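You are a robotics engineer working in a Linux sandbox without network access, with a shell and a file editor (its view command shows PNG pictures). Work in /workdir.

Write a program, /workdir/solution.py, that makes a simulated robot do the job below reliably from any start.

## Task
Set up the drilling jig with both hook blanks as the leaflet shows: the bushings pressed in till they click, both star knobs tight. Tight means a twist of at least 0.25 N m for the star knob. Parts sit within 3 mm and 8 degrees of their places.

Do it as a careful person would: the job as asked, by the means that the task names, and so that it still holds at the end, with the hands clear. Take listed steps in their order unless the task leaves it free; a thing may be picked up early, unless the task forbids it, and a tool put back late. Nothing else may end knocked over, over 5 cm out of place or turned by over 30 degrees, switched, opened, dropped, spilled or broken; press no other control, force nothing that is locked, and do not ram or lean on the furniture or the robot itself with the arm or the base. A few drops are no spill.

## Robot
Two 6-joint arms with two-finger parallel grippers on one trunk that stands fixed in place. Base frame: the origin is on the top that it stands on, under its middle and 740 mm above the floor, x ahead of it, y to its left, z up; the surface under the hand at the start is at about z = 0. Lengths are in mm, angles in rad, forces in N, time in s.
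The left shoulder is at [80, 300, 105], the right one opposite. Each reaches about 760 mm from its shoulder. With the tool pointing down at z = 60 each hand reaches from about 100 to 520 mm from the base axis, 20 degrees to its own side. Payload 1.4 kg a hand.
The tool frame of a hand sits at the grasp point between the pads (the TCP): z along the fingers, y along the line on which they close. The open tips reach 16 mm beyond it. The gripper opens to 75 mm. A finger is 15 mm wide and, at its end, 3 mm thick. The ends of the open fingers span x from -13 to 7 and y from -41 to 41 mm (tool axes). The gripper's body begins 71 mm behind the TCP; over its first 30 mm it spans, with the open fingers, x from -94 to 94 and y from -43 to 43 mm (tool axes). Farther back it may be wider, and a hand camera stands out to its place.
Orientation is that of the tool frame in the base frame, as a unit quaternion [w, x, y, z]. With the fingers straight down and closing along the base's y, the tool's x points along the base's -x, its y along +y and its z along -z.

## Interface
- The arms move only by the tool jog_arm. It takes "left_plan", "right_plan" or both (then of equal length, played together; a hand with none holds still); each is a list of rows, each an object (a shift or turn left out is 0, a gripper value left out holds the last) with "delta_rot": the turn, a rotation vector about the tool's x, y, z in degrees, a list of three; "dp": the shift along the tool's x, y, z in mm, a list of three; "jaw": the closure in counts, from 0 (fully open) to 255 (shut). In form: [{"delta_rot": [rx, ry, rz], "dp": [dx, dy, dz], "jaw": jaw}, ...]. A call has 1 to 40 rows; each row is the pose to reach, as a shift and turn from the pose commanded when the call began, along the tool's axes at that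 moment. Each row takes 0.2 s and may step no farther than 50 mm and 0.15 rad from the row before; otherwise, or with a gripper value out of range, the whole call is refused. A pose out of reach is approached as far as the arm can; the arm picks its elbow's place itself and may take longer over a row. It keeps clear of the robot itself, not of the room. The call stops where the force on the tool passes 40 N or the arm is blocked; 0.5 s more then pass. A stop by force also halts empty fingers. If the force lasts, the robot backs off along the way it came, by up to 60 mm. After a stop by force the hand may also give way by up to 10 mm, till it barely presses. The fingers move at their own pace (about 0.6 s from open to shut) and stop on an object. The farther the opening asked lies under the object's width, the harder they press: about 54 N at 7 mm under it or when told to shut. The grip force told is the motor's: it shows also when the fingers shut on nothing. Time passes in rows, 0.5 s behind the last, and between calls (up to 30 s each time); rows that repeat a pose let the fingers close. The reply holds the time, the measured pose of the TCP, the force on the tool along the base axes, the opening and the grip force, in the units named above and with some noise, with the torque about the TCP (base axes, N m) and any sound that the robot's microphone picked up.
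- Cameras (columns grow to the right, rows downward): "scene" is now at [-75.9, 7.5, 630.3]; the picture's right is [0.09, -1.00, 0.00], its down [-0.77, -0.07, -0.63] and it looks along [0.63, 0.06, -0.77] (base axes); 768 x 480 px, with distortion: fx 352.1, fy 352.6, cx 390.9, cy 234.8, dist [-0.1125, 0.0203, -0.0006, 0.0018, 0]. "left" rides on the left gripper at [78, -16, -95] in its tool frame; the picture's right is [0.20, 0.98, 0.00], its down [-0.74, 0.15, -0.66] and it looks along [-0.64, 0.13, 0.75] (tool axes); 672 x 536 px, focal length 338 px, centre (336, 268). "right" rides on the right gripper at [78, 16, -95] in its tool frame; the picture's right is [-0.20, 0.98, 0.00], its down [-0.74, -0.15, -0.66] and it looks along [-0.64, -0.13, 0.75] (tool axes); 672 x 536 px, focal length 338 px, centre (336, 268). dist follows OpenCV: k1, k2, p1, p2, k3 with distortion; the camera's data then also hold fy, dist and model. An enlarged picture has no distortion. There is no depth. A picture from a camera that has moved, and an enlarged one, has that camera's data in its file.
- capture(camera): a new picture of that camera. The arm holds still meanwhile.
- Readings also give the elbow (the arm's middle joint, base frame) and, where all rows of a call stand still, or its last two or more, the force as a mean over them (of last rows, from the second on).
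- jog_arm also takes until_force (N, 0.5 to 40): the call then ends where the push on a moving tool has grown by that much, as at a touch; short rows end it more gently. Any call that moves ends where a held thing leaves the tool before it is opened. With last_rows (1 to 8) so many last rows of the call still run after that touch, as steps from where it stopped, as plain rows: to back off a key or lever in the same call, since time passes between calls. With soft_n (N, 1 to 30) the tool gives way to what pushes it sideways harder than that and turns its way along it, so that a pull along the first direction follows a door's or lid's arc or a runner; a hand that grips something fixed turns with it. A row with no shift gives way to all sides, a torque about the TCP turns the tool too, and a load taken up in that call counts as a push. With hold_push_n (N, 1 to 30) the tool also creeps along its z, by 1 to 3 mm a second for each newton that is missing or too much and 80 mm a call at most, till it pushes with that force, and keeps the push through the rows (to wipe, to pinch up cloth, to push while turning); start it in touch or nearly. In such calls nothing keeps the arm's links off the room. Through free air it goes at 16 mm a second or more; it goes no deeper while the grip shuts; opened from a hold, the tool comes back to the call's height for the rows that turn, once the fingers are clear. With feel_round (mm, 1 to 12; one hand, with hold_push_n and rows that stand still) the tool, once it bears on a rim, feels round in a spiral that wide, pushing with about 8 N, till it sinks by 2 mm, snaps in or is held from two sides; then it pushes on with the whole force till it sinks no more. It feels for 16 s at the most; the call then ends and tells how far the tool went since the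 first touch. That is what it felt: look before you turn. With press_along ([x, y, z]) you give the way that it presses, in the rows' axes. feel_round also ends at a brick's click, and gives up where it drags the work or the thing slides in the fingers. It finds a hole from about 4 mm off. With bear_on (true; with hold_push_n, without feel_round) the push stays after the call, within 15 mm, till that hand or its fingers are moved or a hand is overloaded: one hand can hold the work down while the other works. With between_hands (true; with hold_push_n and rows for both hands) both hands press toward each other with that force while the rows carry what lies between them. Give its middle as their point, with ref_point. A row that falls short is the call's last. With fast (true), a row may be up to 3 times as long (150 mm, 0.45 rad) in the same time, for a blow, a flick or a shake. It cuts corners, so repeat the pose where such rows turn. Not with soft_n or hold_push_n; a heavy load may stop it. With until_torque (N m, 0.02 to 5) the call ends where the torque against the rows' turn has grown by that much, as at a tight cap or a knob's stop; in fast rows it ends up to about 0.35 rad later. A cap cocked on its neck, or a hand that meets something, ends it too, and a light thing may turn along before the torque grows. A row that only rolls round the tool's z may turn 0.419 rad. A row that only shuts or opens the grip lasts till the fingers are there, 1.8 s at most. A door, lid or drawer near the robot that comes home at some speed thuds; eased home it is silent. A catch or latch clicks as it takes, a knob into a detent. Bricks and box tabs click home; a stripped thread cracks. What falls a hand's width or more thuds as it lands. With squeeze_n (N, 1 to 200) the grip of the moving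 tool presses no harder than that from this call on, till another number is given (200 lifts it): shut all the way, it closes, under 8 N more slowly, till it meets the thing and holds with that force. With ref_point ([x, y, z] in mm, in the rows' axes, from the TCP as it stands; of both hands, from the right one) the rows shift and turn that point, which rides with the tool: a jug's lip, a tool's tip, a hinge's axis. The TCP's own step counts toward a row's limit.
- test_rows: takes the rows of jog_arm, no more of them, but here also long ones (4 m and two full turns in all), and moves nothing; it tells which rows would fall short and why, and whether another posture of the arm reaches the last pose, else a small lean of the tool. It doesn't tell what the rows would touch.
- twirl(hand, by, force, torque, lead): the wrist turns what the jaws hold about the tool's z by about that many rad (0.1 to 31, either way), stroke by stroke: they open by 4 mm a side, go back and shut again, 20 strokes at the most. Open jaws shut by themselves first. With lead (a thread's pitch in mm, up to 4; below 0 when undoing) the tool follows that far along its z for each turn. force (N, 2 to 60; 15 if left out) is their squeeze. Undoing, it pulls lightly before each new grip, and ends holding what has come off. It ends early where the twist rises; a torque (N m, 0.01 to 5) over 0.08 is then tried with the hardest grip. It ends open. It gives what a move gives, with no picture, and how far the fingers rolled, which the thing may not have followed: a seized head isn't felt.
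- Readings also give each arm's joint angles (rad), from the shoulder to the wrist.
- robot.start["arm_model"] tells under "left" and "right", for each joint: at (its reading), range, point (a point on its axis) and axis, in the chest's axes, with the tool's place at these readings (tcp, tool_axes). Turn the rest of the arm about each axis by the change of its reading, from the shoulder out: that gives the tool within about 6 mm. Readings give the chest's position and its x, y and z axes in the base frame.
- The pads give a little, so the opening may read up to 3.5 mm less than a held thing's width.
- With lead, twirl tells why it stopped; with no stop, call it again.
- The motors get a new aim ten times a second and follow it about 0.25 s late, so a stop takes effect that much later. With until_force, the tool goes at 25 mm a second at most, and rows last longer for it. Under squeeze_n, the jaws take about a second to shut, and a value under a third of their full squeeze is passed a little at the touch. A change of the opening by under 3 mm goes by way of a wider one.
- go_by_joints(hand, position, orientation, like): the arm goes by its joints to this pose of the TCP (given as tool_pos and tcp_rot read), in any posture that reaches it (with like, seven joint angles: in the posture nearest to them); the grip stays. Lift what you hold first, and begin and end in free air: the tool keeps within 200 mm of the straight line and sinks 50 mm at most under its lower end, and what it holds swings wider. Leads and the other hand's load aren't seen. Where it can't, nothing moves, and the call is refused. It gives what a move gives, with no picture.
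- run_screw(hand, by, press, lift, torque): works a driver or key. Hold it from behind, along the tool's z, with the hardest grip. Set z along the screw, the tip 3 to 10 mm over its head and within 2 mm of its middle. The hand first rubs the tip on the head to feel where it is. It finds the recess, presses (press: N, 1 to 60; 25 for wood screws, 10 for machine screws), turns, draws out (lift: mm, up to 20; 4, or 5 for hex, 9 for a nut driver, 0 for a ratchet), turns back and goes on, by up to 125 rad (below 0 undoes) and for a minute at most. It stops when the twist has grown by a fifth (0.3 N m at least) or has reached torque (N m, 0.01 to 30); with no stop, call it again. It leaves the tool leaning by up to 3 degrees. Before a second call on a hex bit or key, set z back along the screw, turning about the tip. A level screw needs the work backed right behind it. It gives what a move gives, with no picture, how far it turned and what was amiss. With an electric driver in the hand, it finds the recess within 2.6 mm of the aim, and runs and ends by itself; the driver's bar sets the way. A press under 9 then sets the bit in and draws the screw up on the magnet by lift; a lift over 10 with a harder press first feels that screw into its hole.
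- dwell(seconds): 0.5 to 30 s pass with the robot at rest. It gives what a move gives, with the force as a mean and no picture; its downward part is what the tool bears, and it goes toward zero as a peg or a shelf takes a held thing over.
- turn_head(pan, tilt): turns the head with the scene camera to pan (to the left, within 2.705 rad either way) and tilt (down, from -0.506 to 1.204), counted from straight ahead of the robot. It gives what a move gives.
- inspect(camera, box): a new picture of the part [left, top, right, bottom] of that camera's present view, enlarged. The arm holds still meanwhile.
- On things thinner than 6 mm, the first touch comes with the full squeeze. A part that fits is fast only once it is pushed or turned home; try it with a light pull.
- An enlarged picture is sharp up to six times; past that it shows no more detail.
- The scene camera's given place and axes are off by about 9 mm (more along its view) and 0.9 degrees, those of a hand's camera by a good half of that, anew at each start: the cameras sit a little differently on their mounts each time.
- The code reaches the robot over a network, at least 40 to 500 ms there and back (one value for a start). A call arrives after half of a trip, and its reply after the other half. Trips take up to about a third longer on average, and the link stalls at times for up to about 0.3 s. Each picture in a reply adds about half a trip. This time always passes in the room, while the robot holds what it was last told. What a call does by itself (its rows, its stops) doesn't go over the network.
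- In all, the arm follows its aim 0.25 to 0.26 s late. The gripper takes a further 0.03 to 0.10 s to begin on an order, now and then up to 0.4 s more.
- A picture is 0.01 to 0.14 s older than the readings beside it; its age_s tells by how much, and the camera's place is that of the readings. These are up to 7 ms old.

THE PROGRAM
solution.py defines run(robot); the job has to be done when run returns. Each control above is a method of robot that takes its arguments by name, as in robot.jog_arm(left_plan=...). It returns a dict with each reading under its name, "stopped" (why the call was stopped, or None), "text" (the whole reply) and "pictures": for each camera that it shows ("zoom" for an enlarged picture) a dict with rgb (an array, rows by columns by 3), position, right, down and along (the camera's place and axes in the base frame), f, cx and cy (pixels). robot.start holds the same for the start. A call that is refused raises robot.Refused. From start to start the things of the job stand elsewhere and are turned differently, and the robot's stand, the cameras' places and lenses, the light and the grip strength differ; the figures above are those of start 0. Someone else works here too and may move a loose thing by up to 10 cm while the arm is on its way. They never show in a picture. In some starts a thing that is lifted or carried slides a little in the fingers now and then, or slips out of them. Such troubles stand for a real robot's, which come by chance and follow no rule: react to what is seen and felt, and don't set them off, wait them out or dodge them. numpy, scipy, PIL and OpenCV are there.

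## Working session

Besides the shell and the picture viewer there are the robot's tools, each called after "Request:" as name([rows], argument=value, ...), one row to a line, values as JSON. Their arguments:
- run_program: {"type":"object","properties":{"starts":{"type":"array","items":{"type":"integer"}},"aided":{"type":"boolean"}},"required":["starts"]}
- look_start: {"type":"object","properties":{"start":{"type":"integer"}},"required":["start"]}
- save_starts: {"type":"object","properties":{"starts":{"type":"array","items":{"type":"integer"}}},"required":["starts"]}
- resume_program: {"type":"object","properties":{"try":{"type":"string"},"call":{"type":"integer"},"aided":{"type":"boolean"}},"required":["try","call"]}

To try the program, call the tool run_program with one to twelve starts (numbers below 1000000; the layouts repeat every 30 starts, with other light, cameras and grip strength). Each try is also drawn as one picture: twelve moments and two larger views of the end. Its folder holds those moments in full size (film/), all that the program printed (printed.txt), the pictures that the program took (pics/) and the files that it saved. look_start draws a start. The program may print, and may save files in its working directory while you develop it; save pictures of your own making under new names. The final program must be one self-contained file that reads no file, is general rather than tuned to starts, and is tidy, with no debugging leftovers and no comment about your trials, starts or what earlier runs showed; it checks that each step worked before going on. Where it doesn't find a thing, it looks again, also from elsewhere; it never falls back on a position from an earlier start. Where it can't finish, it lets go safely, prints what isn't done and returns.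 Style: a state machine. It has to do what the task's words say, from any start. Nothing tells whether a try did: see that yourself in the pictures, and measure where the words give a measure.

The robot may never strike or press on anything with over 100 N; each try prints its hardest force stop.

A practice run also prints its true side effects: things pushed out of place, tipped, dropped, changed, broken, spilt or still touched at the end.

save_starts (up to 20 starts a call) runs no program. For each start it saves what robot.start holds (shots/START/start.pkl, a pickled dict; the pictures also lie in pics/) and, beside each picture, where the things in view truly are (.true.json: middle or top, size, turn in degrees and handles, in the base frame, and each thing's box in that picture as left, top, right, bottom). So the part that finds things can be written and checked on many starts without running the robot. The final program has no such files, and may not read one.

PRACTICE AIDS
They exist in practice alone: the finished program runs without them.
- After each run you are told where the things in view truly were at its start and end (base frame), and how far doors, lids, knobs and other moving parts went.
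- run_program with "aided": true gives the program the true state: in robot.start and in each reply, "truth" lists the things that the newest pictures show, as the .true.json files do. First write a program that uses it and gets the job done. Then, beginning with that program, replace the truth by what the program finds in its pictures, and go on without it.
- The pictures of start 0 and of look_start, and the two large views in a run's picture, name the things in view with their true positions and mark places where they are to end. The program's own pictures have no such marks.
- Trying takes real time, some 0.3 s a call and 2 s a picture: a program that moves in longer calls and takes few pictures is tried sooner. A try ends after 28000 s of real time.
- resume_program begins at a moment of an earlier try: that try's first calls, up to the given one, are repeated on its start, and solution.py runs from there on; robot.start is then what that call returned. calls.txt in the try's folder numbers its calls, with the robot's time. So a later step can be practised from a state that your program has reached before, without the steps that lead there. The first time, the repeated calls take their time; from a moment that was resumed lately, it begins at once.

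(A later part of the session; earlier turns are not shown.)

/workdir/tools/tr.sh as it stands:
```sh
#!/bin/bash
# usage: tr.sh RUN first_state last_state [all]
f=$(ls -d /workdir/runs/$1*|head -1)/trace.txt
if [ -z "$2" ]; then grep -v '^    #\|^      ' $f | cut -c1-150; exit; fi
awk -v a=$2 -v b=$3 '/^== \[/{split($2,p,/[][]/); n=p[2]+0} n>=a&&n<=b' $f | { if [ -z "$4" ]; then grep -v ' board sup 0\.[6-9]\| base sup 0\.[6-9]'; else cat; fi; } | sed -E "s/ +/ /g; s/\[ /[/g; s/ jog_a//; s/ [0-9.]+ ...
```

View /workdir/runs/033_start21/film.png

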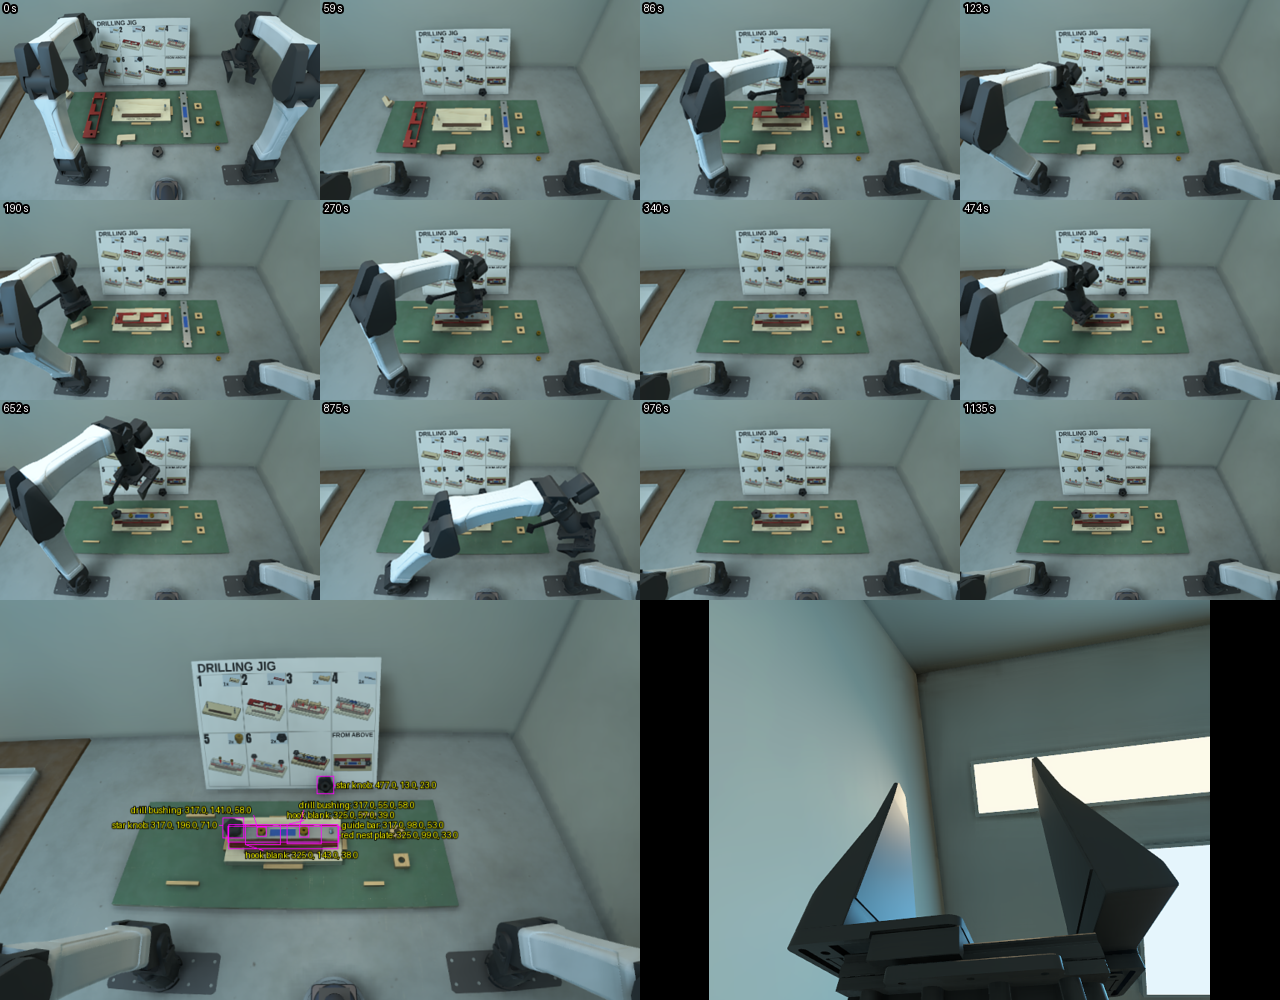

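View /workdir/runs/033_start62/film.png

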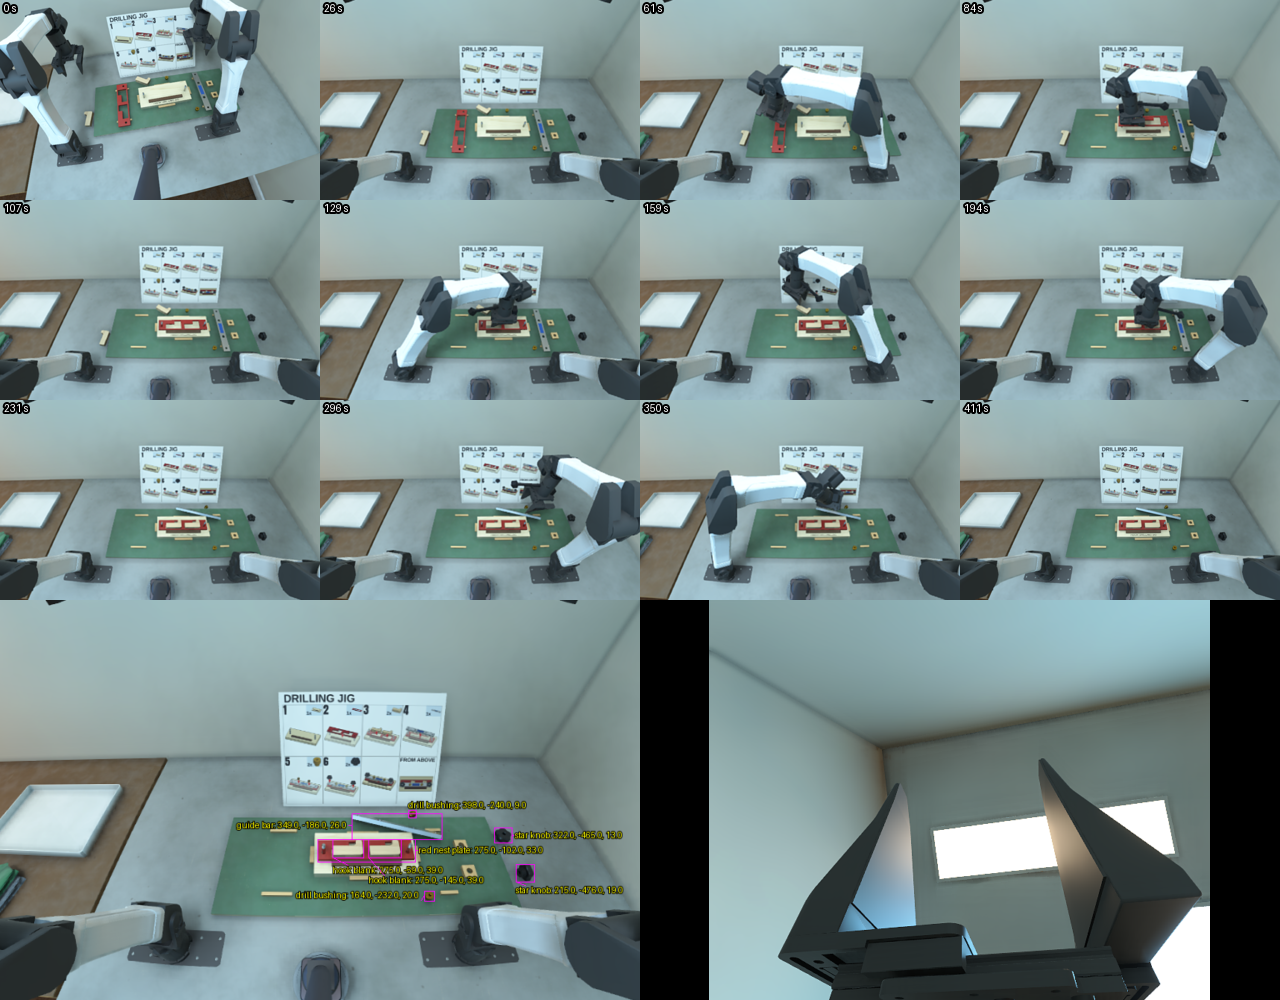

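```bash
cd /workdir; cat src/h_find.py src/i_sight.py
```

```text
# ---------------------------------------------------------------------------
# Finding things whose place is not yet known
# ---------------------------------------------------------------------------

LARGE_SURFACES = [MATERIALS.index(name) for name in ('table', 'board', 'base')]
SCREENS = [MATERIALS.index(name) for name in ('unknown', 'robot', 'finger', 'paper')]


def find_board(view):
    """The rough pose of the board, from the green patches that fit within its size."""
    redness = cv2.blur(tones(view.rgb)[..., 1], (3, 3))
    green = cv2.morphologyEx((redness < np.median(redness) - 0.11).astype(np.uint8), cv2.MORPH_OPEN, np.ones((3, 3)))
    outlines = cv2.findContours(green, cv2.RETR_EXTERNAL, cv2.CHAIN_APPROX_SIMPLE)[0]
    points = np.zeros((0, 2), np.float32)
    for outline in sorted(outlines, key=cv2.contourArea, reverse=True)[:6]:
        more = np.vstack([points, view.on_plane(outline[:, 0], BOARD_TOP)[:, :2]]).astype(np.float32)
        if np.all(np.sort(cv2.minAreaRect(more)[1]) < np.add(BOARD_SIZE, 45)):
            points = more
    if not len(points):
        raise Trouble('the build board is not in view')
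    middle, _, angle = cv2.minAreaRect(points)
    return shift(*middle) @ turn(Z, ((angle + 45) % 90 - 45) * DEG)


def find_leaflet(view, bodies):
    """The pose of the leaflet, which stands somewhere behind the board."""
    guesses = [shift(167, y) for y in range(-160, 161, 40)]
    fits = [align([view], {**bodies, 'leaflet': (LEAFLET, T)}, ['leaflet'], T[:3, 3], (8, 16, 0.1, 0.1, 0.1, 3))
            for T in guesses]
    fit, guess = max(zip(fits, guesses), key=lambda pair: pair[0].support)
    if fit.support < 0.6:
        raise Trouble('the leaflet is not in view')
    return fit.move @ guess


def evened_tones(view, material):
    """The tones of a view, less its colour cast and the slow changes of light across it."""
    tone = tones(view.rgb)
    v, u = np.nonzero(np.isin(material[::6, ::6], LARGE_SURFACES))
    if len(u) < 200:
        return tone
    excess = tone[6 * v, 6 * u] - COLOURS[material[6 * v, 6 * u], :3]
    tone, excess = tone - np.median(excess, 0), excess - np.median(excess, 0)

    def powers(u, v):
        u, v = np.broadcast_arrays(2 * u / view.width - 1, 2 * v / view.height - 1)
        return np.stack([u * 0 + 1, u, v, u * u, u * v, v * v], -1).astype(np.float32)

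    terms, light = powers(6 * u, 6 * v), np.zeros((6, 3))
    for _ in range(4):
        weight = 1 / (1 + np.sum(((excess - terms @ light) / (0.12, 0.05, 0.05)) ** 2, 1, keepdims=True)) ** 2
        light = np.linalg.solve(terms.T @ (weight * terms) + 10 * np.eye(6), terms.T @ (weight * excess))
    return tone - powers(np.arange(view.width), np.arange(view.height)[:, None]) @ light.astype(np.float32)


@dataclass
class Find:
    pose: np.ndarray
    score: float        # how sure it is that there is such a part
    merit: float        # how well this attitude explains the picture


class Finder:
    """Finds, by a colour of theirs, the loose parts of one kind that a view shows in front of the given bodies."""

    def __init__(self, view, kind, colour, bodies, terrain):
        self.view, self.kind, self.bodies, self.terrain = view, kind, bodies, terrain
        self.colour, self.marks = MATERIALS.index(colour), kind.marks[colour]
        drawing = Drawing(view, bodies)
        material = drawing.materials[drawing.face]
        tone = evened_tones(view, material)
        play = np.ones((2 * round(2 * view.f * np.median(drawing.nearness)) + 3,) * 2, np.uint8)
        rivals = 0.3 * np.max([likeness(tone, MATERIALS.index(other.material)) for other in KINDS if other is not kind], 0)
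        for number in np.setdiff1d(material, SCREENS):
            near = cv2.dilate((material == number).astype(np.uint8), play) > 0
            rivals[near] = np.maximum(rivals[near], likeness(tone[near], number))
        self.open = cv2.dilate(np.isin(material, SCREENS).astype(np.uint8), play) == 0
        # From -1 to 1 for each pixel: whether it suits the part rather than anything else that may be there.
        odds = (likeness(tone, self.colour) + 0.02) / (rivals + 0.02)
        self.clues = (np.clip(np.log(odds), -1, 1) * self.open).astype(np.float32)

    def finds(self, expected=None, within=math.inf):
        """All the parts in view, or within reach of an expected pose, the surest first."""
        blobs = cv2.morphologyEx((self.clues > 0.4).astype(np.uint8), cv2.MORPH_OPEN, np.ones((3, 3)))
        _, labels, stats, middles = cv2.connectedComponentsWithStats(blobs)
        finds, least_area = [], 0.12 * ConvexHull(np.vstack(self.marks)[:, :2]).volume
        for k in 1 + np.argsort(-stats[1:, cv2.CC_STAT_AREA])[:8]:
            place = self.ground(middles[k])
            area = stats[k, cv2.CC_STAT_AREA] * (self.view.project(place)[1] / self.view.f) ** 2
            fresh = all(norm(find.pose[:3, 3] - place) > 0.8 * self.kind.radius for find in finds)
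            if fresh and area > least_area and (expected is None or norm(place - expected[:3, 3]) < within):
                guesses = self.guesses(place, 2 if self.kind.long else 6) + ([] if expected is None else [expected])
                find = self.best([self.fitted(T @ spin, labels == k) for T in guesses for spin in self.kind.spins], expected)
                flips = (X, Y, Z) if self.kind.long else ()
                finds.append(self.best([find, *(self.fitted(find.pose @ turn(axis, math.pi), labels == k) for axis in flips)], expected))
        return sorted(finds, key=lambda find: -find.score)

    def best(self, finds, expected):
        def agrees(T):
            return expected is not None and gap(self.kind.nearest_twin(expected, T), T)[1] < 20 * DEG

        return max(finds, key=lambda find: find.merit * (1.1 if agrees(find.pose) and not self.kind.long else 1))

    def ground(self, uv):
        """The middle of a part that lies on the terrain behind a pixel."""
        levels = np.arange(70.0, -1, -1)
        points = np.array([self.view.on_plane(uv, z + self.kind.size[Z] / 2) for z in levels])
        return points[np.argmax((levels <= self.terrain.height(points, -6) + 0.5) | (levels == 0))]

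    def guesses(self, place, count):
        """The few unlike poses near a place whose silhouettes cover the most clues."""
        view, kind = self.view, self.kind
        middle, depth = view.project(place)
        reach = 1.25 * kind.radius * view.f / depth
        scale, half = min(30 / reach, 1.0), round(min(30, reach))
        warp = np.column_stack([np.eye(2) * scale, 2 * half - middle * scale])
        patch = cv2.warpAffine(cv2.blur(self.clues, (int(1 / scale) | 1,) * 2), warp, (4 * half, 4 * half))
        ranked = []
        for attitude, odds in kind.attitudes:
            T = shift(*view.on_plane(middle, place[Z] - kind.size[Z] / 2 - kind.lowest(attitude))) @ attitude
            silhouette = np.zeros((2 * half, 2 * half), np.float32)
            for mark in self.marks:
                uv = (view.project(apply(T, mark))[0] - middle) * scale + half
                cv2.fillConvexPoly(silhouette, cv2.convexHull((16 * uv).astype(np.int32)), 1, shift=4)
            _, covered, _, spot = cv2.minMaxLoc(cv2.matchTemplate(patch, silhouette, cv2.TM_CCORR))
            T[:3, 3] = view.on_plane(middle + (np.array(spot) - half) / scale, T[2, 3])
            ranked.append((covered * odds, T))
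        ranked = [T for _, T in sorted(ranked, key=lambda pair: -pair[0])]
        guesses = [T for side in BOTH for T in [T for T in ranked if side * T[2, 2] > 0.999][:1]]
        for T in ranked:
            if len(guesses) < count and all(gap(kind.nearest_twin(other, T), T)[1] > 35 * DEG for other in guesses):
                guesses.append(T)
        return guesses

    def fitted(self, T, blob):
        """The pose near T in which the part's edges meet the picture's, and how well it covers its blob."""
        kind = self.kind
        sigma = (7, 4, 4, 8, 4, 3) if kind.long else (2, 2, 2, 10, 10, 7)
        fit = align([self.view], {**self.bodies, 'part': (kind.shape, T)}, ['part'], T[:3, 3], sigma, T[:3, :3])
        T = fit.move @ T
        drawing = Drawing(self.view, {'part': (kind.shape, T)})
        drawn = (drawing.materials == self.colour)[drawing.face] & self.open
        agreement = np.sum(self.clues[drawn] + 1) / 2 / max(np.sum(drawn | blob), 1)
        whole = cv2.contourArea(cv2.convexHull(self.view.project(apply(T, np.vstack(self.marks)))[0].astype(np.float32)))
        score = fit.support * agreement * min(2.5 * drawn.sum() / (whole + 1), 1)
        merit = math.sqrt(score) * self.resemblance(drawing, T, drawn | blob) * (1 if abs(T[2, 2]) > 0.98 else 0.93)
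        return Find(self.rested(T), score, merit)

    def resemblance(self, drawing, T, region):
        """How well all edges of the drawn part, the inner ones too, correlate with the picture's in a region."""
        edges = Edges(drawing, {'part': (self.kind.shape, T)}, ['part'], 1)
        blur = max(0.45 * self.view.f / self.view.project(T[:3, 3])[1], 1.0)
        left, top, width, height = cv2.boundingRect(cv2.dilate(region.astype(np.uint8), np.ones((9, 9), np.uint8)))
        if not len(edges.uv) or not width:
            return 0.0
        box = np.s_[top:top + height, left:left + width]
        down, across = np.gradient(cv2.GaussianBlur(tones(self.view.rgb[box]), (0, 0), 0.4 * blur), axis=(0, 1))
        slope = (across + 1j * down) * blur
        seen = np.sum(slope ** 2, -1) / (np.sum(np.abs(slope) ** 2, -1) + 0.01)
        drawn = np.zeros(self.open.shape, complex)
        u, v = np.round(edges.uv).astype(int).T
        drawn[v, u] = (edges.normal @ (1, 1j)) ** 2
        inside = (cv2.dilate(region[box].astype(np.uint8), np.ones((5, 5), np.uint8)) & self.open[box])[..., None]
        a, b = (cv2.GaussianBlur(np.dstack([field.real, field.imag]), (0, 0), k * blur) * inside for field, k in ((seen, 0.5), (drawn[box], 0.9)))
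        return max(np.sum(a * b) / (norm(a) * norm(b) + 1e-9), 0.0)

    def rested(self, T):
        """Level a pose that is nearly level, and slide it along its line of sight till it rests on the terrain."""
        for axis in [Z] if self.kind.round else [Y, Z]:
            tilt = turn_onto(T[:3, axis], UP * np.sign(T[2, axis]))
            if norm(tilt) < (10 if self.kind.round else 5) * DEG and abs(T[Z, X]) * self.kind.radius < 4:
                T = about(T[:3, 3], tilt) @ T
        sight = T[:3, 3] - self.view.pose[:3, 3]
        moves = np.arange(-15, 15, 0.25)[:, None] * sight / sight[2]
        room = self.terrain.room(apply(T, self.kind.shape.points[::3]) + moves[:, None], -2, 0)
        return shift(*moves[np.argmin(np.abs(room))]) @ T


# ---------------------------------------------------------------------------
# Looking
# ---------------------------------------------------------------------------

SCENE_SIZE = (768, 480)
FAINT, FAIR, SURE = 0.2, 0.42, 0.65     # scores of a find
SEEN = 0.5      # the least support with which a fit counts
BACKLASH = (2.5, 2.5, 2, 0.55, 0.55, 0.55)    # the least doubt of a hand's pose, in mm and degrees


class Sight:
    """Takes pictures and keeps the world and the arms' models true to them."""

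    def __init__(self, link, world, arms):
        self.link, self.world, self.arms = link, world, arms
        self.wide = {}      # the latest whole view of each camera
        self.phantoms = []  # places where a closer look showed no part

    def bodies(self, arm=None, without=None):
        """All that an arm's camera, or else the scene camera, may show."""
        robot = {name: body for each in self.arms for name, body in each.limb_bodies(2 if each is arm else 4).items()}
        if arm and arm.held:
            arm.held.pose = arm.tool @ arm.hold
        return {**self.world.bodies(without), **robot, **(arm.hand_bodies() if arm else {})}

    def closer(self, camera, point, radius):
        """An enlarged picture of what lies within the radius of a point."""
        view = self.wide[camera]
        middle, depth = view.project(point)
        size = np.array([view.width, view.height])
        half = size / 2 * np.clip(2 * radius * view.f / depth / view.height, 1 / 6, 1)
        middle = np.clip(middle, half, size - half)
        return View(self.link.enlarge(camera, (*(middle - half), *(middle + half))), view.pose)

    # The scene camera; the arms must be parked

    def locate_board(self, pan, tilt):
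        """Fix the scene camera, the robot and the leaflet in the frame of the board."""
        self.link.call('turn_head', pan=pan, tilt=tilt)
        picture = self.link.enlarge('scene', (0, 0, *SCENE_SIZE))
        axes = Rotation.from_matrix(np.stack([picture['right'], picture['down'], picture['along']], 1))
        given = pose(picture['position'], axes.as_matrix())
        view = self.wide['scene'] = View(picture, given)
        view.pose = inv(find_board(view)) @ given
        fit = align([view], World().bodies(), ['board', 'fittings', 'base'], (0, 0, 0), (10, 10, 10, 1, 1, 1.5), riders=['table'])
        if fit.support < SEEN:
            raise Trouble('the build board is not in view')
        view.pose = inv(fit.move) @ view.pose
        facing = turn(Z, heading(view.pose @ inv(given)))
        robot = pose((view.pose[:3, 3] - apply(facing, given[:3, 3])) * (1, 1, 0)) @ facing
        self.place_robot(robot)
        bodies, feet = self.bodies(), [f'{arm.name} foot' for arm in self.arms]
        fit = align([view], bodies, feet, robot[:3, 3], (8, 8, 0.01, 0.01, 0.01, 0.8), riders=set(bodies) - set(World().things))
        if fit.support > SEEN:
            self.place_robot(fit.move @ robot)
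        self.world.add('leaflet', LEAFLET, find_leaflet(view, self.bodies(without=self.world.things.get('leaflet'))))

    def place_robot(self, T):
        self.world.add('post', POST, T)
        for arm in self.arms:
            arm.model.site = T @ arm.stand
            self.world.add(f'{arm.name} pedestal', PEDESTAL, arm.model.site)
            self.world.add(f'{arm.name} foot', FOOT, arm.model.site)

    def survey(self):
        """Find the loose parts anew. A part that was seen before and is hidden now is kept."""
        world = self.world
        ahead = apply(world.things['post'].pose, (310, 0, 0))[X]
        views = [self.closer('scene', np.array([ahead, y, BOARD_TOP]), 215) for y in (320, 0, -320)]
        earlier = world.loose()
        for part in earlier:
            world.remove(part)
        for kind in KINDS:
            self.take_stock(views, kind)
        for part in earlier:
            if self.is_missing(part.kind, part.pose):
                world.add_part(part.kind, part.pose)

    def take_stock(self, views, kind, arm=None):
        """Add the missing parts of a kind that the views show, after a closer look at any doubtful one."""
        def finds(view, colour, *near):
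            return Finder(view, kind, colour, self.bodies(arm), self.world.terrain()).finds(*near)

        def trust(find):
            return find.score - 0.12 * sum(norm(find.pose[:3, 3] - place) < 25 for place in self.phantoms)

        for colour in kind.marks:
            found = [find for view in views if self.world.missing(kind) for find in finds(view, colour)]
            for find in sorted(found, key=trust, reverse=True):
                if trust(find) > FAINT and self.is_missing(kind, find.pose):
                    if find.score < SURE:
                        view = self.closer(arm.name if arm else 'scene', find.pose[:3, 3], kind.radius + 25)
                        find = max([find, *finds(view, colour, find.pose, kind.radius + 8)], key=trust)
                    if trust(find) > FAIR:
                        self.world.add_part(kind, find.pose)

    def is_missing(self, kind, T):
        """Whether a part at this pose is one that is needed and not known yet."""
        return self.world.missing(kind) and all(gap(part.pose, T)[0] > kind.size[Y] for part in self.world.loose(kind))

    # The cameras on the hands

    def capture(self, arm):
        self.wide[arm.name] = View(self.link.capture(arm.name), arm.tool @ arm.mount)
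        return self.wide[arm.name]

    def close_up(self, arm, thing, margin=12):
        self.wide[arm.name].pose = arm.tool @ arm.mount
        return self.closer(arm.name, thing.pose[:3, 3], thing.kind.radius + margin)

    def locate_fingers(self, arm):
        """Find out how the camera sits on its hand."""
        view, bodies = self.capture(arm), arm.hand_bodies()
        fit = align([view], bodies, ['finger 1', 'finger -1'], view.pose[:3, 3], (5, 5, 5, 0.3, 0.3, 0.3), riders=bodies)
        if fit.support < SEEN:
            raise Trouble(f'the {arm.name} camera does not show its fingers')
        arm.mount = inv(fit.move @ arm.tool) @ view.pose

    def register(self, arm, view, doubt):
        """The fit of the board and the jig in a view from the hand, if it can be trusted."""
        fit = align([view], self.bodies(arm), self.world.landmarks(), arm.tool[:3, 3], doubt,
                    riders=self.world.bodies(without=arm.held))
        return fit if fit.support > (0.62 if doubt[0] > 4 else SEEN) and fit.count > 80 else None

    def look(self, arm):
        """A picture from the hand, with the hand located by the board and the jig in it."""
        view = self.capture(arm)
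        fit = self.register(arm, view, np.clip(arm.model.doubt(arm.joints), BACKLASH, (12, 12, 10, 3.5, 3.5, 3.5)))
        if fit:
            arm.sighted(inv(fit.move) @ arm.tool, fit.information)
            view.pose = arm.tool @ arm.mount
        return view

    def locate(self, arm, part):
        """Find a loose part from the hand that hovers near it; it may have been moved."""
        def find(view, within):
            for colour in part.kind.marks:
                finder = Finder(view, part.kind, colour, self.bodies(arm, without=part), self.world.terrain(without=part))
                if (finds := finder.finds(part.pose, within)) and finds[0].score > 0.75 * FAIR:
                    part.pose = finds[0].pose
                    return True
            return False

        view = self.look(arm)
        seen = find(view, 140)
        if not part.kind.long:
            view = self.close_up(arm, part, 20)
            seen = find(view, part.kind.radius + 8)
        if not (seen or self.refit(arm, view, part, (2, 2, 2, 5, 5, 4), least=0.7)):
            self.phantoms.append(part.pose[:3, 3])
            self.world.remove(part)
            raise Trouble(f'the {part.kind.name} is not where it was seen')

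    def refit(self, arm, view, thing, sigma, axes=np.eye(3), riders=(), spins=(np.eye(4),), least=SEEN):
        """Move a thing to where the view shows it, if it does; it may have made any of the spins."""
        bodies, names = self.bodies(arm), [rider.name for rider in riders]
        fit, spin = max(((align([view], {**bodies, thing.name: (thing.shape, thing.pose @ spin)}, [thing.name],
                                thing.pose[:3, 3], sigma, axes, names), spin) for spin in spins), key=lambda pair: pair[0].support)
        if fit.support > least:
            thing.pose = thing.pose @ spin
            for moved in (thing, *riders):
                moved.pose = fit.move @ moved.pose
            if thing is arm.held:
                arm.hold = inv(arm.tool) @ thing.pose
        return fit.support > least

    def check_hold(self, arm):
        """Find out how the part lies in the fingers."""
        view = self.close_up(arm, arm.held)
        for _ in range(4):
            before = arm.hold
            if not any(self.refit(arm, view, arm.held, sigma, arm.tool[:3, :3])
                       for sigma in ((2, 0.6, 1.5, 2, 3, 1.5), (6, 1, 5, 4, 12, 3))):
                raise Trouble(f'the {arm.held.kind.name} is not seen in the fingers')
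            if gap(before, arm.hold)[0] < 0.8:
                break

    def borne_pose(self, arm):
        """Where the held part is while it bears on something, so that the arm yields unseen by its readings."""
        view = self.capture(arm)
        fit = self.register(arm, view, BACKLASH)
        self.refit(arm, view, arm.held, (0.7, 0.3, 0.7, 1, 2, 0.5), arm.tool[:3, :3])
        return (inv(fit.move) if fit else np.eye(4)) @ arm.held.pose
```

```bash
cd /workdir; ls runs/033_start21/pics | sed -n '1,14p'; bash tools/tr.sh 033_start21 55 60 all | cut -c1-170 | grep -v "^ *$" | head -120 | tail -90; cat tools/pics.py; grep -n "LEAFLET" src/*.py
```

```text
000_left.json
000_left.png
000_right.json
000_right.png
000_scene.json
000_scene.png
005_zoom.json
005_zoom.png
008_left.json
008_left.png
009_left.json
009_left.png
011_left.json
011_left.png
== [55] call 298 t556 SEARCH right knob 
 #299 t562.0 l n21 tool [-1.28 189.96 694.65] F [0.0, 2.3, 1.7] Tz -0.07 w 74.9 0.2 
 #300 t566.8 r n20 tool [-87.98 -508.58 191.64] F [0.6, 1.5, -0.7] Tz -0.04 w 74.9 0.2 
 fit621 302 board sup 0.76 n223 [1.17 0.05 3.48] [-0.68 -0.78 -0.31]
 find31 302 star knob black 4.8s | 0.24 [271.1 -231. 22.1] t160 y155 | 0.16 [-113.5 -348.3 27.3] t124 y29
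 find32 303 star knob black
 #303 t578.9 r n29 tool [-93.98 -506.77 190.96] F [-0.9, -0.1, 0.5] Tz 0.04 w 74.9 0.0 
 fit712 305 board sup 0.00 n0 [0. 0. 0.] [0. 0. 0.]
 find33 305 star knob black 1.3s | 0.35 [-207.1 -442.2 36.9] t115 y-114
 find34 306 star knob black
 #306 t586.8 r n27 tool [-83.51 -352.63 204.49] F [-0.5, -0.4, -2.6] Tz 0.0 w 74.9 0.0 
 #307 t589.0 r n8 tool [-93.11 -288.67 187.85] F [0.2, -0.7, 1.0] Tz 0.01 w 74.9 0.1 
 fit731 309 board sup 0.91 n614 [0.33 -0.38 0.39] [-0.99 -0.2 0.09]
 find35 309 star knob black
 #309 t595.8 r n20 tool [-90.66 -290.59 190.27] F [-0.6, 0.3, -0.8] Tz 0.02 w 74.9 0.0 
 fit750 311 board sup 0.94 n401 [0.13 -1.43 1.87] [0.23 0.38 0.08]
 find36 311 star knob black
 #311 t601.7 r n20 tool [-80.31 -389.8 734.17] F [0.3, 1.9, 1.9] Tz -0.04 w 74.9 0.1 
 #312 t606.2 l n19 tool [-87.54 98.41 190.75] F [1.2, 0.6, 1.0] Tz -0.04 w 74.9 0.1 
 fit769 314 board sup 0.88 n862 [1.78 -1.33 -1.32] [0.07 0.13 0.09]
 find37 314 star knob black
 #314 t611.3 l n20 tool [-95.62 95.55 188.64] F [-0.9, 0.9, -1.8] Tz -0.01 w 74.9 0.1 
 fit770 316 board sup 0.85 n805 [1.27 -0.99 -0.71] [0.25 -0.37 -0. ]
 find38 316 star knob black
 #316 t616.8 l n22 tool [-76.59 251.21 183.61] F [0.8, 0.3, -0.8] Tz -0.05 w 74.9 0.0 
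 #317 t618.8 l n7 tool [-89.24 311.11 187.12] F [0.2, -1.8, 0.1] Tz 0.0 w 74.9 0.0 
 fit771 319 board sup 1.00 n106 [1.65 0.94 0.03] [0.17 -0.25 0.08]
 find39 319 star knob black
 #319 t623.8 l n20 tool [-92.09 311.42 190.97] F [0.9, 1.4, 1.5] Tz 0.0 w 74.9 0.1 
 fit772 321 board sup 0.90 n311 [1.77 1.22 -0.24] [0.18 0.22 -0.17]
 find40 321 star knob black
 #321 t628.7 l n19 tool [-1.78 196.35 689.03] F [-0.4, -1.9, 1.1] Tz 0.04 w 74.9 0.1 
 #322 t633.3 r n19 tool [82.05 -402.28 190.64] F [2.6, -0.5, 0.8] Tz -0.01 w 74.9 0.1 
 fit773 324 board sup 1.00 n70 [1.67 1.23 0.78] [0.11 -0.25 -0.06]
 find41 324 star knob black
 #324 t636.9 r n5 tool [21.63 -207.78 190.14] F [-3.1, -2.7, -1.8] Tz 0.04 w 74.9 0.0 
 fit810 326 board sup 0.84 n973 [0. 0.02 0.49] [-0.15 0.14 -0.13]
 find42 326 star knob black
 #326 t639.0 r n5 tool [-131.85 -83.69 189.31] F [-1.3, -2.7, -2.5] Tz 0.06 w 74.9 0.0 
 fit811 328 board sup 0.88 n792 [2. -0.1 -1.34] [0.1 0.25 0.03]
 find43 328 star knob black
 #328 t644.0 r n20 tool [-80.27 -396.14 734.85] F [0.8, 0.9, -0.4] Tz 0.01 w 74.9 0.1 
 #329 t648.5 l n19 tool [-134.13 -109.96 191.06] F [-0.1, -0.5, 1.1] Tz -0.01 w 74.9 0.0 
 fit812 331 board sup 0.81 n684 [1.8 0.78 -0.54] [-0.23 0.13 -0.07]
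 find44 331 star knob black
 #331 t652.4 l n5 tool [22.97 12.58 190.72] F [1.5, -1.3, 0.7] Tz 0.04 w 74.9 0.0 
 fit831 333 board sup 0.85 n864 [-0.57 0.46 0.08] [-0.21 -0.12 0.03]
 find45 333 star knob black 1.3s | 0.20 [165.7 -83. 14.8] t14 y28
 find46 334 star knob black
 #334 t656.0 l n5 tool [83.23 205.24 192.48] F [-0.3, -0.9, -2.1] Tz -0.05 w 74.9 0.2 
 fit850 336 board sup 1.00 n196 [0.77 -0.53 -0.46] [0.33 -0.19 0.06]
 find47 336 star knob black
 #336 t658.0 l n5 tool [18.45 389.32 188.58] F [-1.2, -0.9, -0.4] Tz 0.05 w 74.9 0.0 
 fit851 338 board sup 1.00 n44 [0.37 0.71 0.21] [0.11 -0.08 -0.02]
 find48 338 star knob black
 #338 t660.0 l n5 tool [-139.43 511.96 190.82] F [-0.7, -1.1, -0.8] Tz 0.07 w 74.9 0.0 
 fit852 340 board sup 0.00 n0 [0. 0. 0.] [0. 0. 0.]
 find49 340 star knob black
No star knob is to be seen.
== [56] call 339 t660 SURVEY right knob 
 #340 t664.7 l n19 tool [2.63 198.98 693.46] F [-1.0, 0.1, -2.7] Tz -0.08 w 74.9 0.0 
 find50 342 star knob black
 find51 343 star knob black 4.4s | 0.30 [166.3 -85.9 13.7] t0 y39
 find52 344 star knob black 2.2s | 0.36 [168.1 -86.9 20. ] t78 y-151
 find53 345 star knob black 1.7s | 0.21 [168.3 -86.1 17.1] t14 y40
 find54 346 star knob black 1.6s | 0.23 [167.9 -86.1 17.3] t14 y40
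== [57] call 345 t665 CHOOSE right knob 
== [58] call 345 t665 SEARCH right knob 
 #346 t682.1 r n20 tool [-89.92 -501.92 188.9 ] F [1.6, -0.2, 1.7] Tz -0.06 w 74.9 0.1 
 fit1003 348 board sup 0.79 n255 [-0.04 0.01 0.99] [-0.28 -0.35 -0.19]
 find55 348 star knob black 4.4s | 0.21 [261.6 -209.8 39.7] t91 y-79 | 0.19 [-113.8 -359.8 16.9] t54 y126
 find56 349 star knob black
 #349 t693.5 r n29 tool [-92.66 -506.11 193.34] F [0.6, -1.0, 0.1] Tz 0.02 w 74.9 0.0 
 fit1076 351 board sup 0.00 n0 [0. 0. 0.] [0. 0. 0.]
 find57 351 star knob black 1.2s | 0.34 [-212. -438.8 33.7] t52 y-36
 find58 352 star knob black 2.5s | 0.42 [-202.2 -430.2 35.8] t115 y116
== [59] call 351 t694 CHOOSE right knob 
== [60] call 351 t694 EXAMINE right knob 
 #352 t714.8 r n26 tool [-71.88 -393.43 729.54] F [-0.6, -2.1, -2.7] Tz 0.07 w 74.9 0.2 
 #353 t720.5 l n25 tool [-161.94 -349.59 128.2 ] F [-2.0, 6.0, -1.4] Tz -0.02 w 74.9 0.0 left hand out of reach, approached as far as the arm can: row 25 (row 25: the arm
examine: the left arm was stopped: it fell short
# usage: pics.py RUN cols scale n n n   (numbers as in the trace) -> /tmp/m.png
exec(open('/workdir/tools/dev.py').read())
L=load(sys.argv[1]); ims=[]
for n in sys.argv[4:]:
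    k=[k for k in L['files'] if int(k.split('_')[0])==int(n)][0]; im=cv2.imread(L['files'][k]); cv2.putText(im,k,(5,20),0,.6,(0,0,255),2); ims.append(im)
grid(ims,int(sys.argv[2]),'/tmp/m.png',float(sys.argv[3]))
src/c_models.py:12:LEAFLET_WIDTH, LEAFLET_DEPTH, LEAFLET_HEIGHT = 420.0, 150.0, 265.0
src/c_models.py:29:LEAFLET = Shape([('paper', [ring(rectangle(x, x + 4, -LEAFLET_WIDTH / 2, LEAFLET_WIDTH / 2), z)
src/c_models.py:30:                            for x, z in ((0, 0), (LEAFLET_DEPTH, LEAFLET_HEIGHT))], [])], 4)
src/h_find.py:29:    fits = [align([view], {**bodies, 'leaflet': (LEAFLET, T)}, ['leaflet'], T[:3, 3], (8, 16, 0.1, 0.1, 0.1, 3))
src/i_sight.py:57:        self.world.add('leaflet', LEAFLET, find_leaflet(view, self.bodies(without=self.world.things.get('leaflet'))))
```

```bash
cd /workdir; python tools/pics.py 033_start21 3 0.62 343 344 346 333 334 352; sed -n 1,45p src/c_models.py; cat src/e_world.py
```

```text
# ---------------------------------------------------------------------------
# The workplace, in the frame of the build board (origin on the table under its middle)
# ---------------------------------------------------------------------------

BOTH = (1, -1)
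BOARD_SIZE, BOARD_TOP = (260, 680), 11.0
BASE_TOP, STUD_TOP = 29.0, 70.0
STUD_X, STUD_Y = -5.0, 98.0
RAILS_Y, RAIL_TOP = (200, -180), 19.0
THREAD_LENGTH, LEAD = 7.3, 1.25 / (2 * math.pi)     # the lead is in mm for each rad
BASE_PLACE = shift(15)
LEAFLET_WIDTH, LEAFLET_DEPTH, LEAFLET_HEIGHT = 420.0, 150.0, 265.0

TABLE = Shape([block('table', -415, 370, -600, 600, -20, 0)], 200)
SURROUNDS = Shape([block('unknown', 355, 420, -700, 700, 0, 700), block('unknown', -480, 420, -700, -590, 0, 700),
                   block('unknown', -480, 420, 610, 700, 0, 80)], 200)
BOARD = Shape([block('board', -130, 130, -340, 340, 0, BOARD_TOP)], 2.5)
FITTINGS = Shape([solid for s in BOTH for solid in (
    block('cleat', -7, 37, s * 121, s * 131, BOARD_TOP, 19.2),
    block('cleat', 15 + s * 56, 15 + s * 66, -40, 40, BOARD_TOP, 19.2),
    block('cleat', s * 80, s * 88, 166, 234, BOARD_TOP, RAIL_TOP),
    block('cleat', s * 80, s * 88, -200, -160, BOARD_TOP, RAIL_TOP),
    ('cleat', walls(rectangle(s * 35 - 15, s * 35 + 15, -255, -225), BOARD_TOP, 22),
     [walls(circle(6.9, s * 35, -240), BOARD_TOP, 22)]))])
BASE = Shape([block('base', -55, 55, -120, 120, BOARD_TOP, BASE_TOP),
              block('fence', -38, -23.4, -79.8, 79.8, BASE_TOP - 1, 34.1),
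              *(('steel', turned([(3.95, BASE_TOP), (3.95, STUD_TOP - 0.9), (3.05, STUD_TOP)], STUD_X, s * STUD_Y), [])
                for s in BOTH)])
LEAFLET = Shape([('paper', [ring(rectangle(x, x + 4, -LEAFLET_WIDTH / 2, LEAFLET_WIDTH / 2), z)
                            for x, z in ((0, 0), (LEAFLET_DEPTH, LEAFLET_HEIGHT))], [])], 4)

# ---------------------------------------------------------------------------
# The robot's outward shape
# ---------------------------------------------------------------------------

POST = Shape([('robot', [*turned([(58, 0), (58, 20), (36, 24)]), ring(circle(36, -150), 480)], [])], 200)
PEDESTAL = Shape([('robot', turned([(37, -105), (37, -70), (48, -60), (48, 60)]), [])], 200)
FOOT_CORNERS = ((27, 92, 0), (-27, 92, 90), (-27, -92, 180), (27, -92, 270))
FOOT = Shape([('foot', walls(np.vstack([arc(x, y, 8, a, a + 90, 4) for x, y, a in FOOT_CORNERS]), -105, -104.6), [])], 2.5)
LIMBS = [Shape([block('robot', *box)], 200) for box in (
    (-45, 45, -48, 48, -40, 310), (-45, 285, -45, 45, -40, 105), (-40, 105, -45, 45, -110, 40), (-95, 110, -50, 50, -190, -60))]

TIP = 16.0
FULL_OPENING = 75.0
# Sections of a finger in the tool frame: z, back and front x, inner and outer y from the pad.
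# ---------------------------------------------------------------------------
# What is where
# ---------------------------------------------------------------------------

class World:
    """The things in the room, as far as they are known."""

    def __init__(self):
        self.things = {}
        self.seats = leaflet_steps()
        for name, shape in (('table', TABLE), ('board', BOARD), ('fittings', FITTINGS)):
            self.add(name, shape, np.eye(4))
        self.add('base', BASE, BASE_PLACE)

    def add(self, name, shape, T, kind=None):
        self.things[name] = Thing(name, shape, T, kind)
        return self.things[name]

    def add_part(self, kind, T):
        name = next(name for k in range(99) if (name := f'{kind.name} {k}') not in self.things)
        return self.add(name, kind.shape, T, kind)

    def remove(self, thing):
        del self.things[thing.name]

    def bodies(self, without=None):
        return {name: (thing.shape, thing.pose) for name, thing in self.things.items() if thing is not without}

    def seated(self):
        return [seat.part for seat in self.seats if seat.part]

    def loose(self, kind=None):
        return [thing for thing in self.things.values()
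                if thing.kind and kind in (None, thing.kind) and thing not in self.seated()]

    def landmarks(self):
        return ['board', 'fittings', 'base', *(part.name for part in self.seated() if not part.kind.round)]

    def host(self, seat):
        return next((other.part for other in self.seats if other.name == seat.host), self.things['base'])

    def seat_pose(self, seat):
        return self.host(seat).pose @ seat.place

    def missing(self, kind):
        return len(self.loose(kind)) < sum(seat.kind is kind and not seat.part for seat in self.seats)

    def terrain(self, without=None, more=()):
        return Terrain({**self.bodies(without), **dict(more), 'surrounds': (SURROUNDS, np.eye(4))})


class Terrain:
    """The height of everything, as seen from far above."""

    EYE, CELL = 20000.0, 2.0

    def __init__(self, bodies):
        picture = {'rgb': np.zeros((680, 440, 3)), 'f': self.EYE / self.CELL, 'cx': 240, 'cy': 340}
        self.view = View(picture, shift(z=self.EYE) @ turn(X, 180 * DEG))
        nearness = np.maximum(Drawing(self.view, bodies).nearness, 1 / self.EYE)
        self.maps = {0: (self.EYE - 1 / nearness.astype(float)).astype(np.float32)}

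    def height(self, points, margin=0):
        """The highest ground within the margin of each point, sideways; the lowest for a margin below zero."""
        if margin not in self.maps:
            disc = cv2.getStructuringElement(cv2.MORPH_ELLIPSE, (2 * round(abs(margin) / self.CELL) + 1,) * 2)
            self.maps[margin] = (cv2.dilate if margin > 0 else cv2.erode)(self.maps[0], disc)
        scale = self.view.f / (self.EYE - points[..., 2])
        u = np.clip(points[..., 0] * scale + self.view.centre[0] + 0.5, 0, self.view.width - 1)
        v = np.clip(self.view.centre[1] + 0.5 - points[..., 1] * scale, 0, self.view.height - 1)
        return self.maps[margin][v.astype(int), u.astype(int)]

    def room(self, points, sideways, below):
        """By how much the lowest of the points clears the margins; below zero it does not."""
        return (points[..., 2] - self.height(points, sideways)).min(-1) - below
```

View /tmp/m.png

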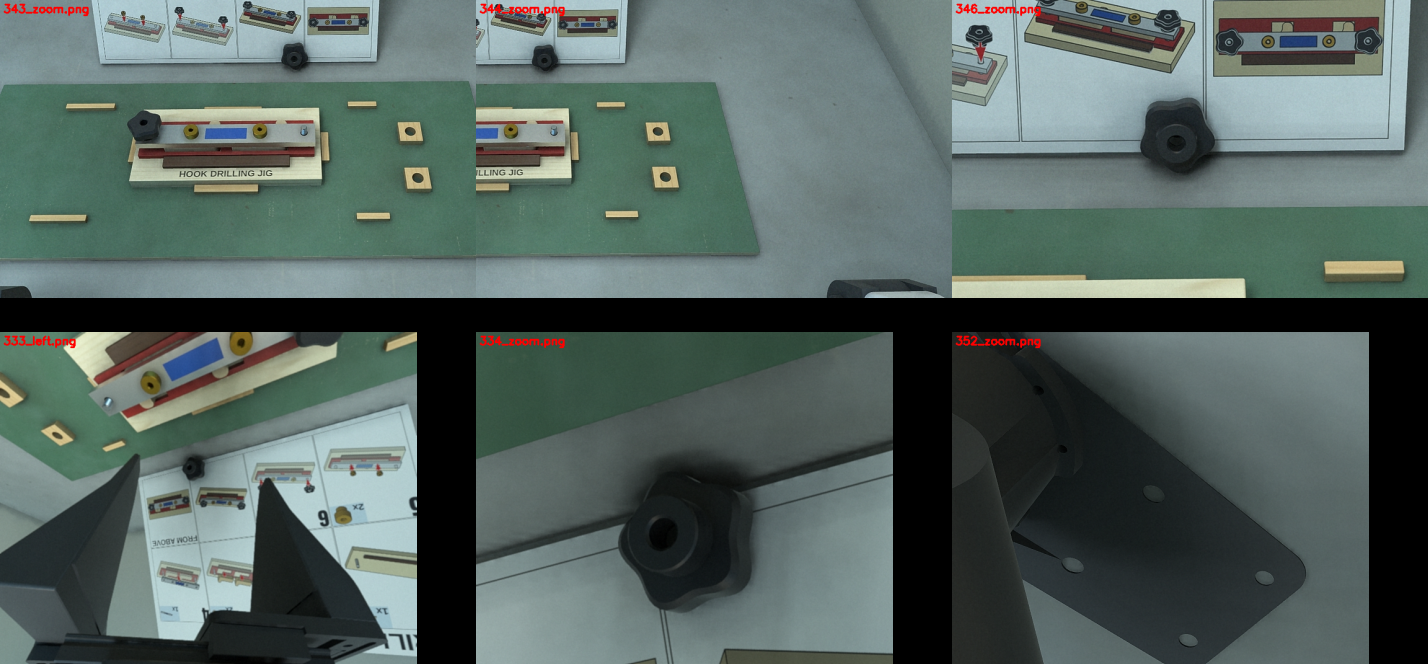

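```bash
cd /workdir; bash tools/tr.sh 033_start62 24 38 | grep -v "^ #" | cut -c1-170 | head -70; python tools/pics.py 033_start62 3 0.62 118 121 123 126 128 130
```

```text
== [24] call 111 t219 RECOVER guide bar 
== [25] call 112 t220 SURVEY guide bar 
 find21 115 guide bar blue
 find22 116 guide bar blue
 find23 117 guide bar blue
 find24 115 guide bar steel
 find25 116 guide bar steel 1.1s | 0.41 [107.3 -21.1 26. ] t127 y-107
 find26 117 guide bar steel 0.9s | 0.56 [105.1 -19.3 29.3] t127 y71
 find27 118 guide bar steel 1.7s | 0.41 [97.3 -16.5 40.3] t127 y-108
 find28 115 drill bushing brass
 find29 116 drill bushing brass 0.7s | 0.85 [-93.6 -130.6 20. ] t0 y2 | 0.82 [134.9 -135.7 17. ] t89 y-136
 find30 117 drill bushing brass 0.7s | 0.90 [-93.7 -130.5 20. ] t0 y4 | 0.80 [134.2 -135.5 17.1] t89 y31
 find31 115 star knob black
 find32 116 star knob black 1.6s | 0.34 [63.6 -152.4 26.8] t52 y37
 find33 117 star knob black 4.5s | 0.90 [-42.9 -373.9 20.9] t92 y20 | 0.78 [64.6 -363.4 12.5] t0 y-12 | 0.33 [63.5 -152.7 26.7] t51 y27
== [26] call 117 t225 CHOOSE guide bar 
== [27] call 117 t225 APPROACH guide bar left lean 29 skew -15 pinch (-45, 9.0, 0) 2 HAND
 find34 120 guide bar blue
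 find35 120 guide bar steel 2.3s | 0.61 [94.1 -21.2 44.5] t57 y-107
 misfit [129.6 5.7]
== [28] call 119 t246 APPROACH guide bar left lean 30 skew -15 pinch (-45, 9.0, 0) 2 HAND
 find36 122 guide bar blue
 find37 122 guide bar steel 2.1s | 0.27 [96.1 -50.8 27.5] t121 y-108
 fit505 122 guide bar 0 sup 0.97 n212 [-6.98 5.84 14.35] [0.91 1.74 0.06]
 misfit [122.1 21.1]
== [29] call 121 t250 APPROACH guide bar left lean 14 skew 0 pinch (-45, 9.0, 0) 2 HAND
 find38 124 guide bar blue
 find39 124 guide bar steel 2.3s | 0.91 [91.8 -85.5 25. ] t137 y-107
 misfit [171. -8.9]
== [30] call 123 t254 EXAMINE guide bar 
 find40 127 guide bar blue
 find41 127 guide bar steel 1.8s | 0.79 [86.9 -84.6 26. ] t120 y73
== [31] call 126 t267 CHOOSE guide bar 
== [32] call 126 t267 APPROACH guide bar right lean -0 skew 0 pinch (-45, 9.0, 0) 2 HAND
 find42 129 guide bar blue
 find43 129 guide bar steel 2.0s | 0.53 [91.7 -85.4 26.1] t136 y73
 misfit [170.7 -6.7]
== [33] call 128 t272 EXAMINE guide bar 
 find44 131 guide bar blue
 find45 131 guide bar steel 2.0s | 0.91 [91.3 -85.3 26.8] t136 y73
== [34] call 130 t276 CHOOSE guide bar 
== [35] call 130 t276 EXAMINE guide bar 
 find46 133 guide bar blue
 find47 133 guide bar steel 2.1s | 0.81 [86.9 -82.6 27.5] t122 y73
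== [36] call 132 t283 CHOOSE guide bar 
== [37] call 132 t283 APPROACH guide bar right lean -1 skew 0 pinch (-45, 9.0, 0) 2 HAND
 find48 135 guide bar blue
 find49 135 guide bar steel 1.7s | 0.58 [91. -85.3 27.5] t136 y-107
 misfit [170.7 -3.9]
== [38] call 134 t289 EXAMINE guide bar 
 find50 138 guide bar blue
 find51 138 guide bar steel 2.5s | 0.96 [91.8 -84.9 25.3] t137 y-107Traceback (most recent call last):
  File "/workdir/tools/pics.py", line 5, in <module>
    k=[k for k in L['files'] if int(k.split('_')[0])==int(n)][0]; im=cv2.imread(L['files'][k]); cv2.putText(im,k,(5,20),0,.6,(0,0,255),2); ims.append(im)
      ~~~~~~~~~~~~~~~~~~~~~~~~~~~~~~~~~~~~~~~~~~~~~~~~~~~~~~~^^^
IndexError: list index out of range
```

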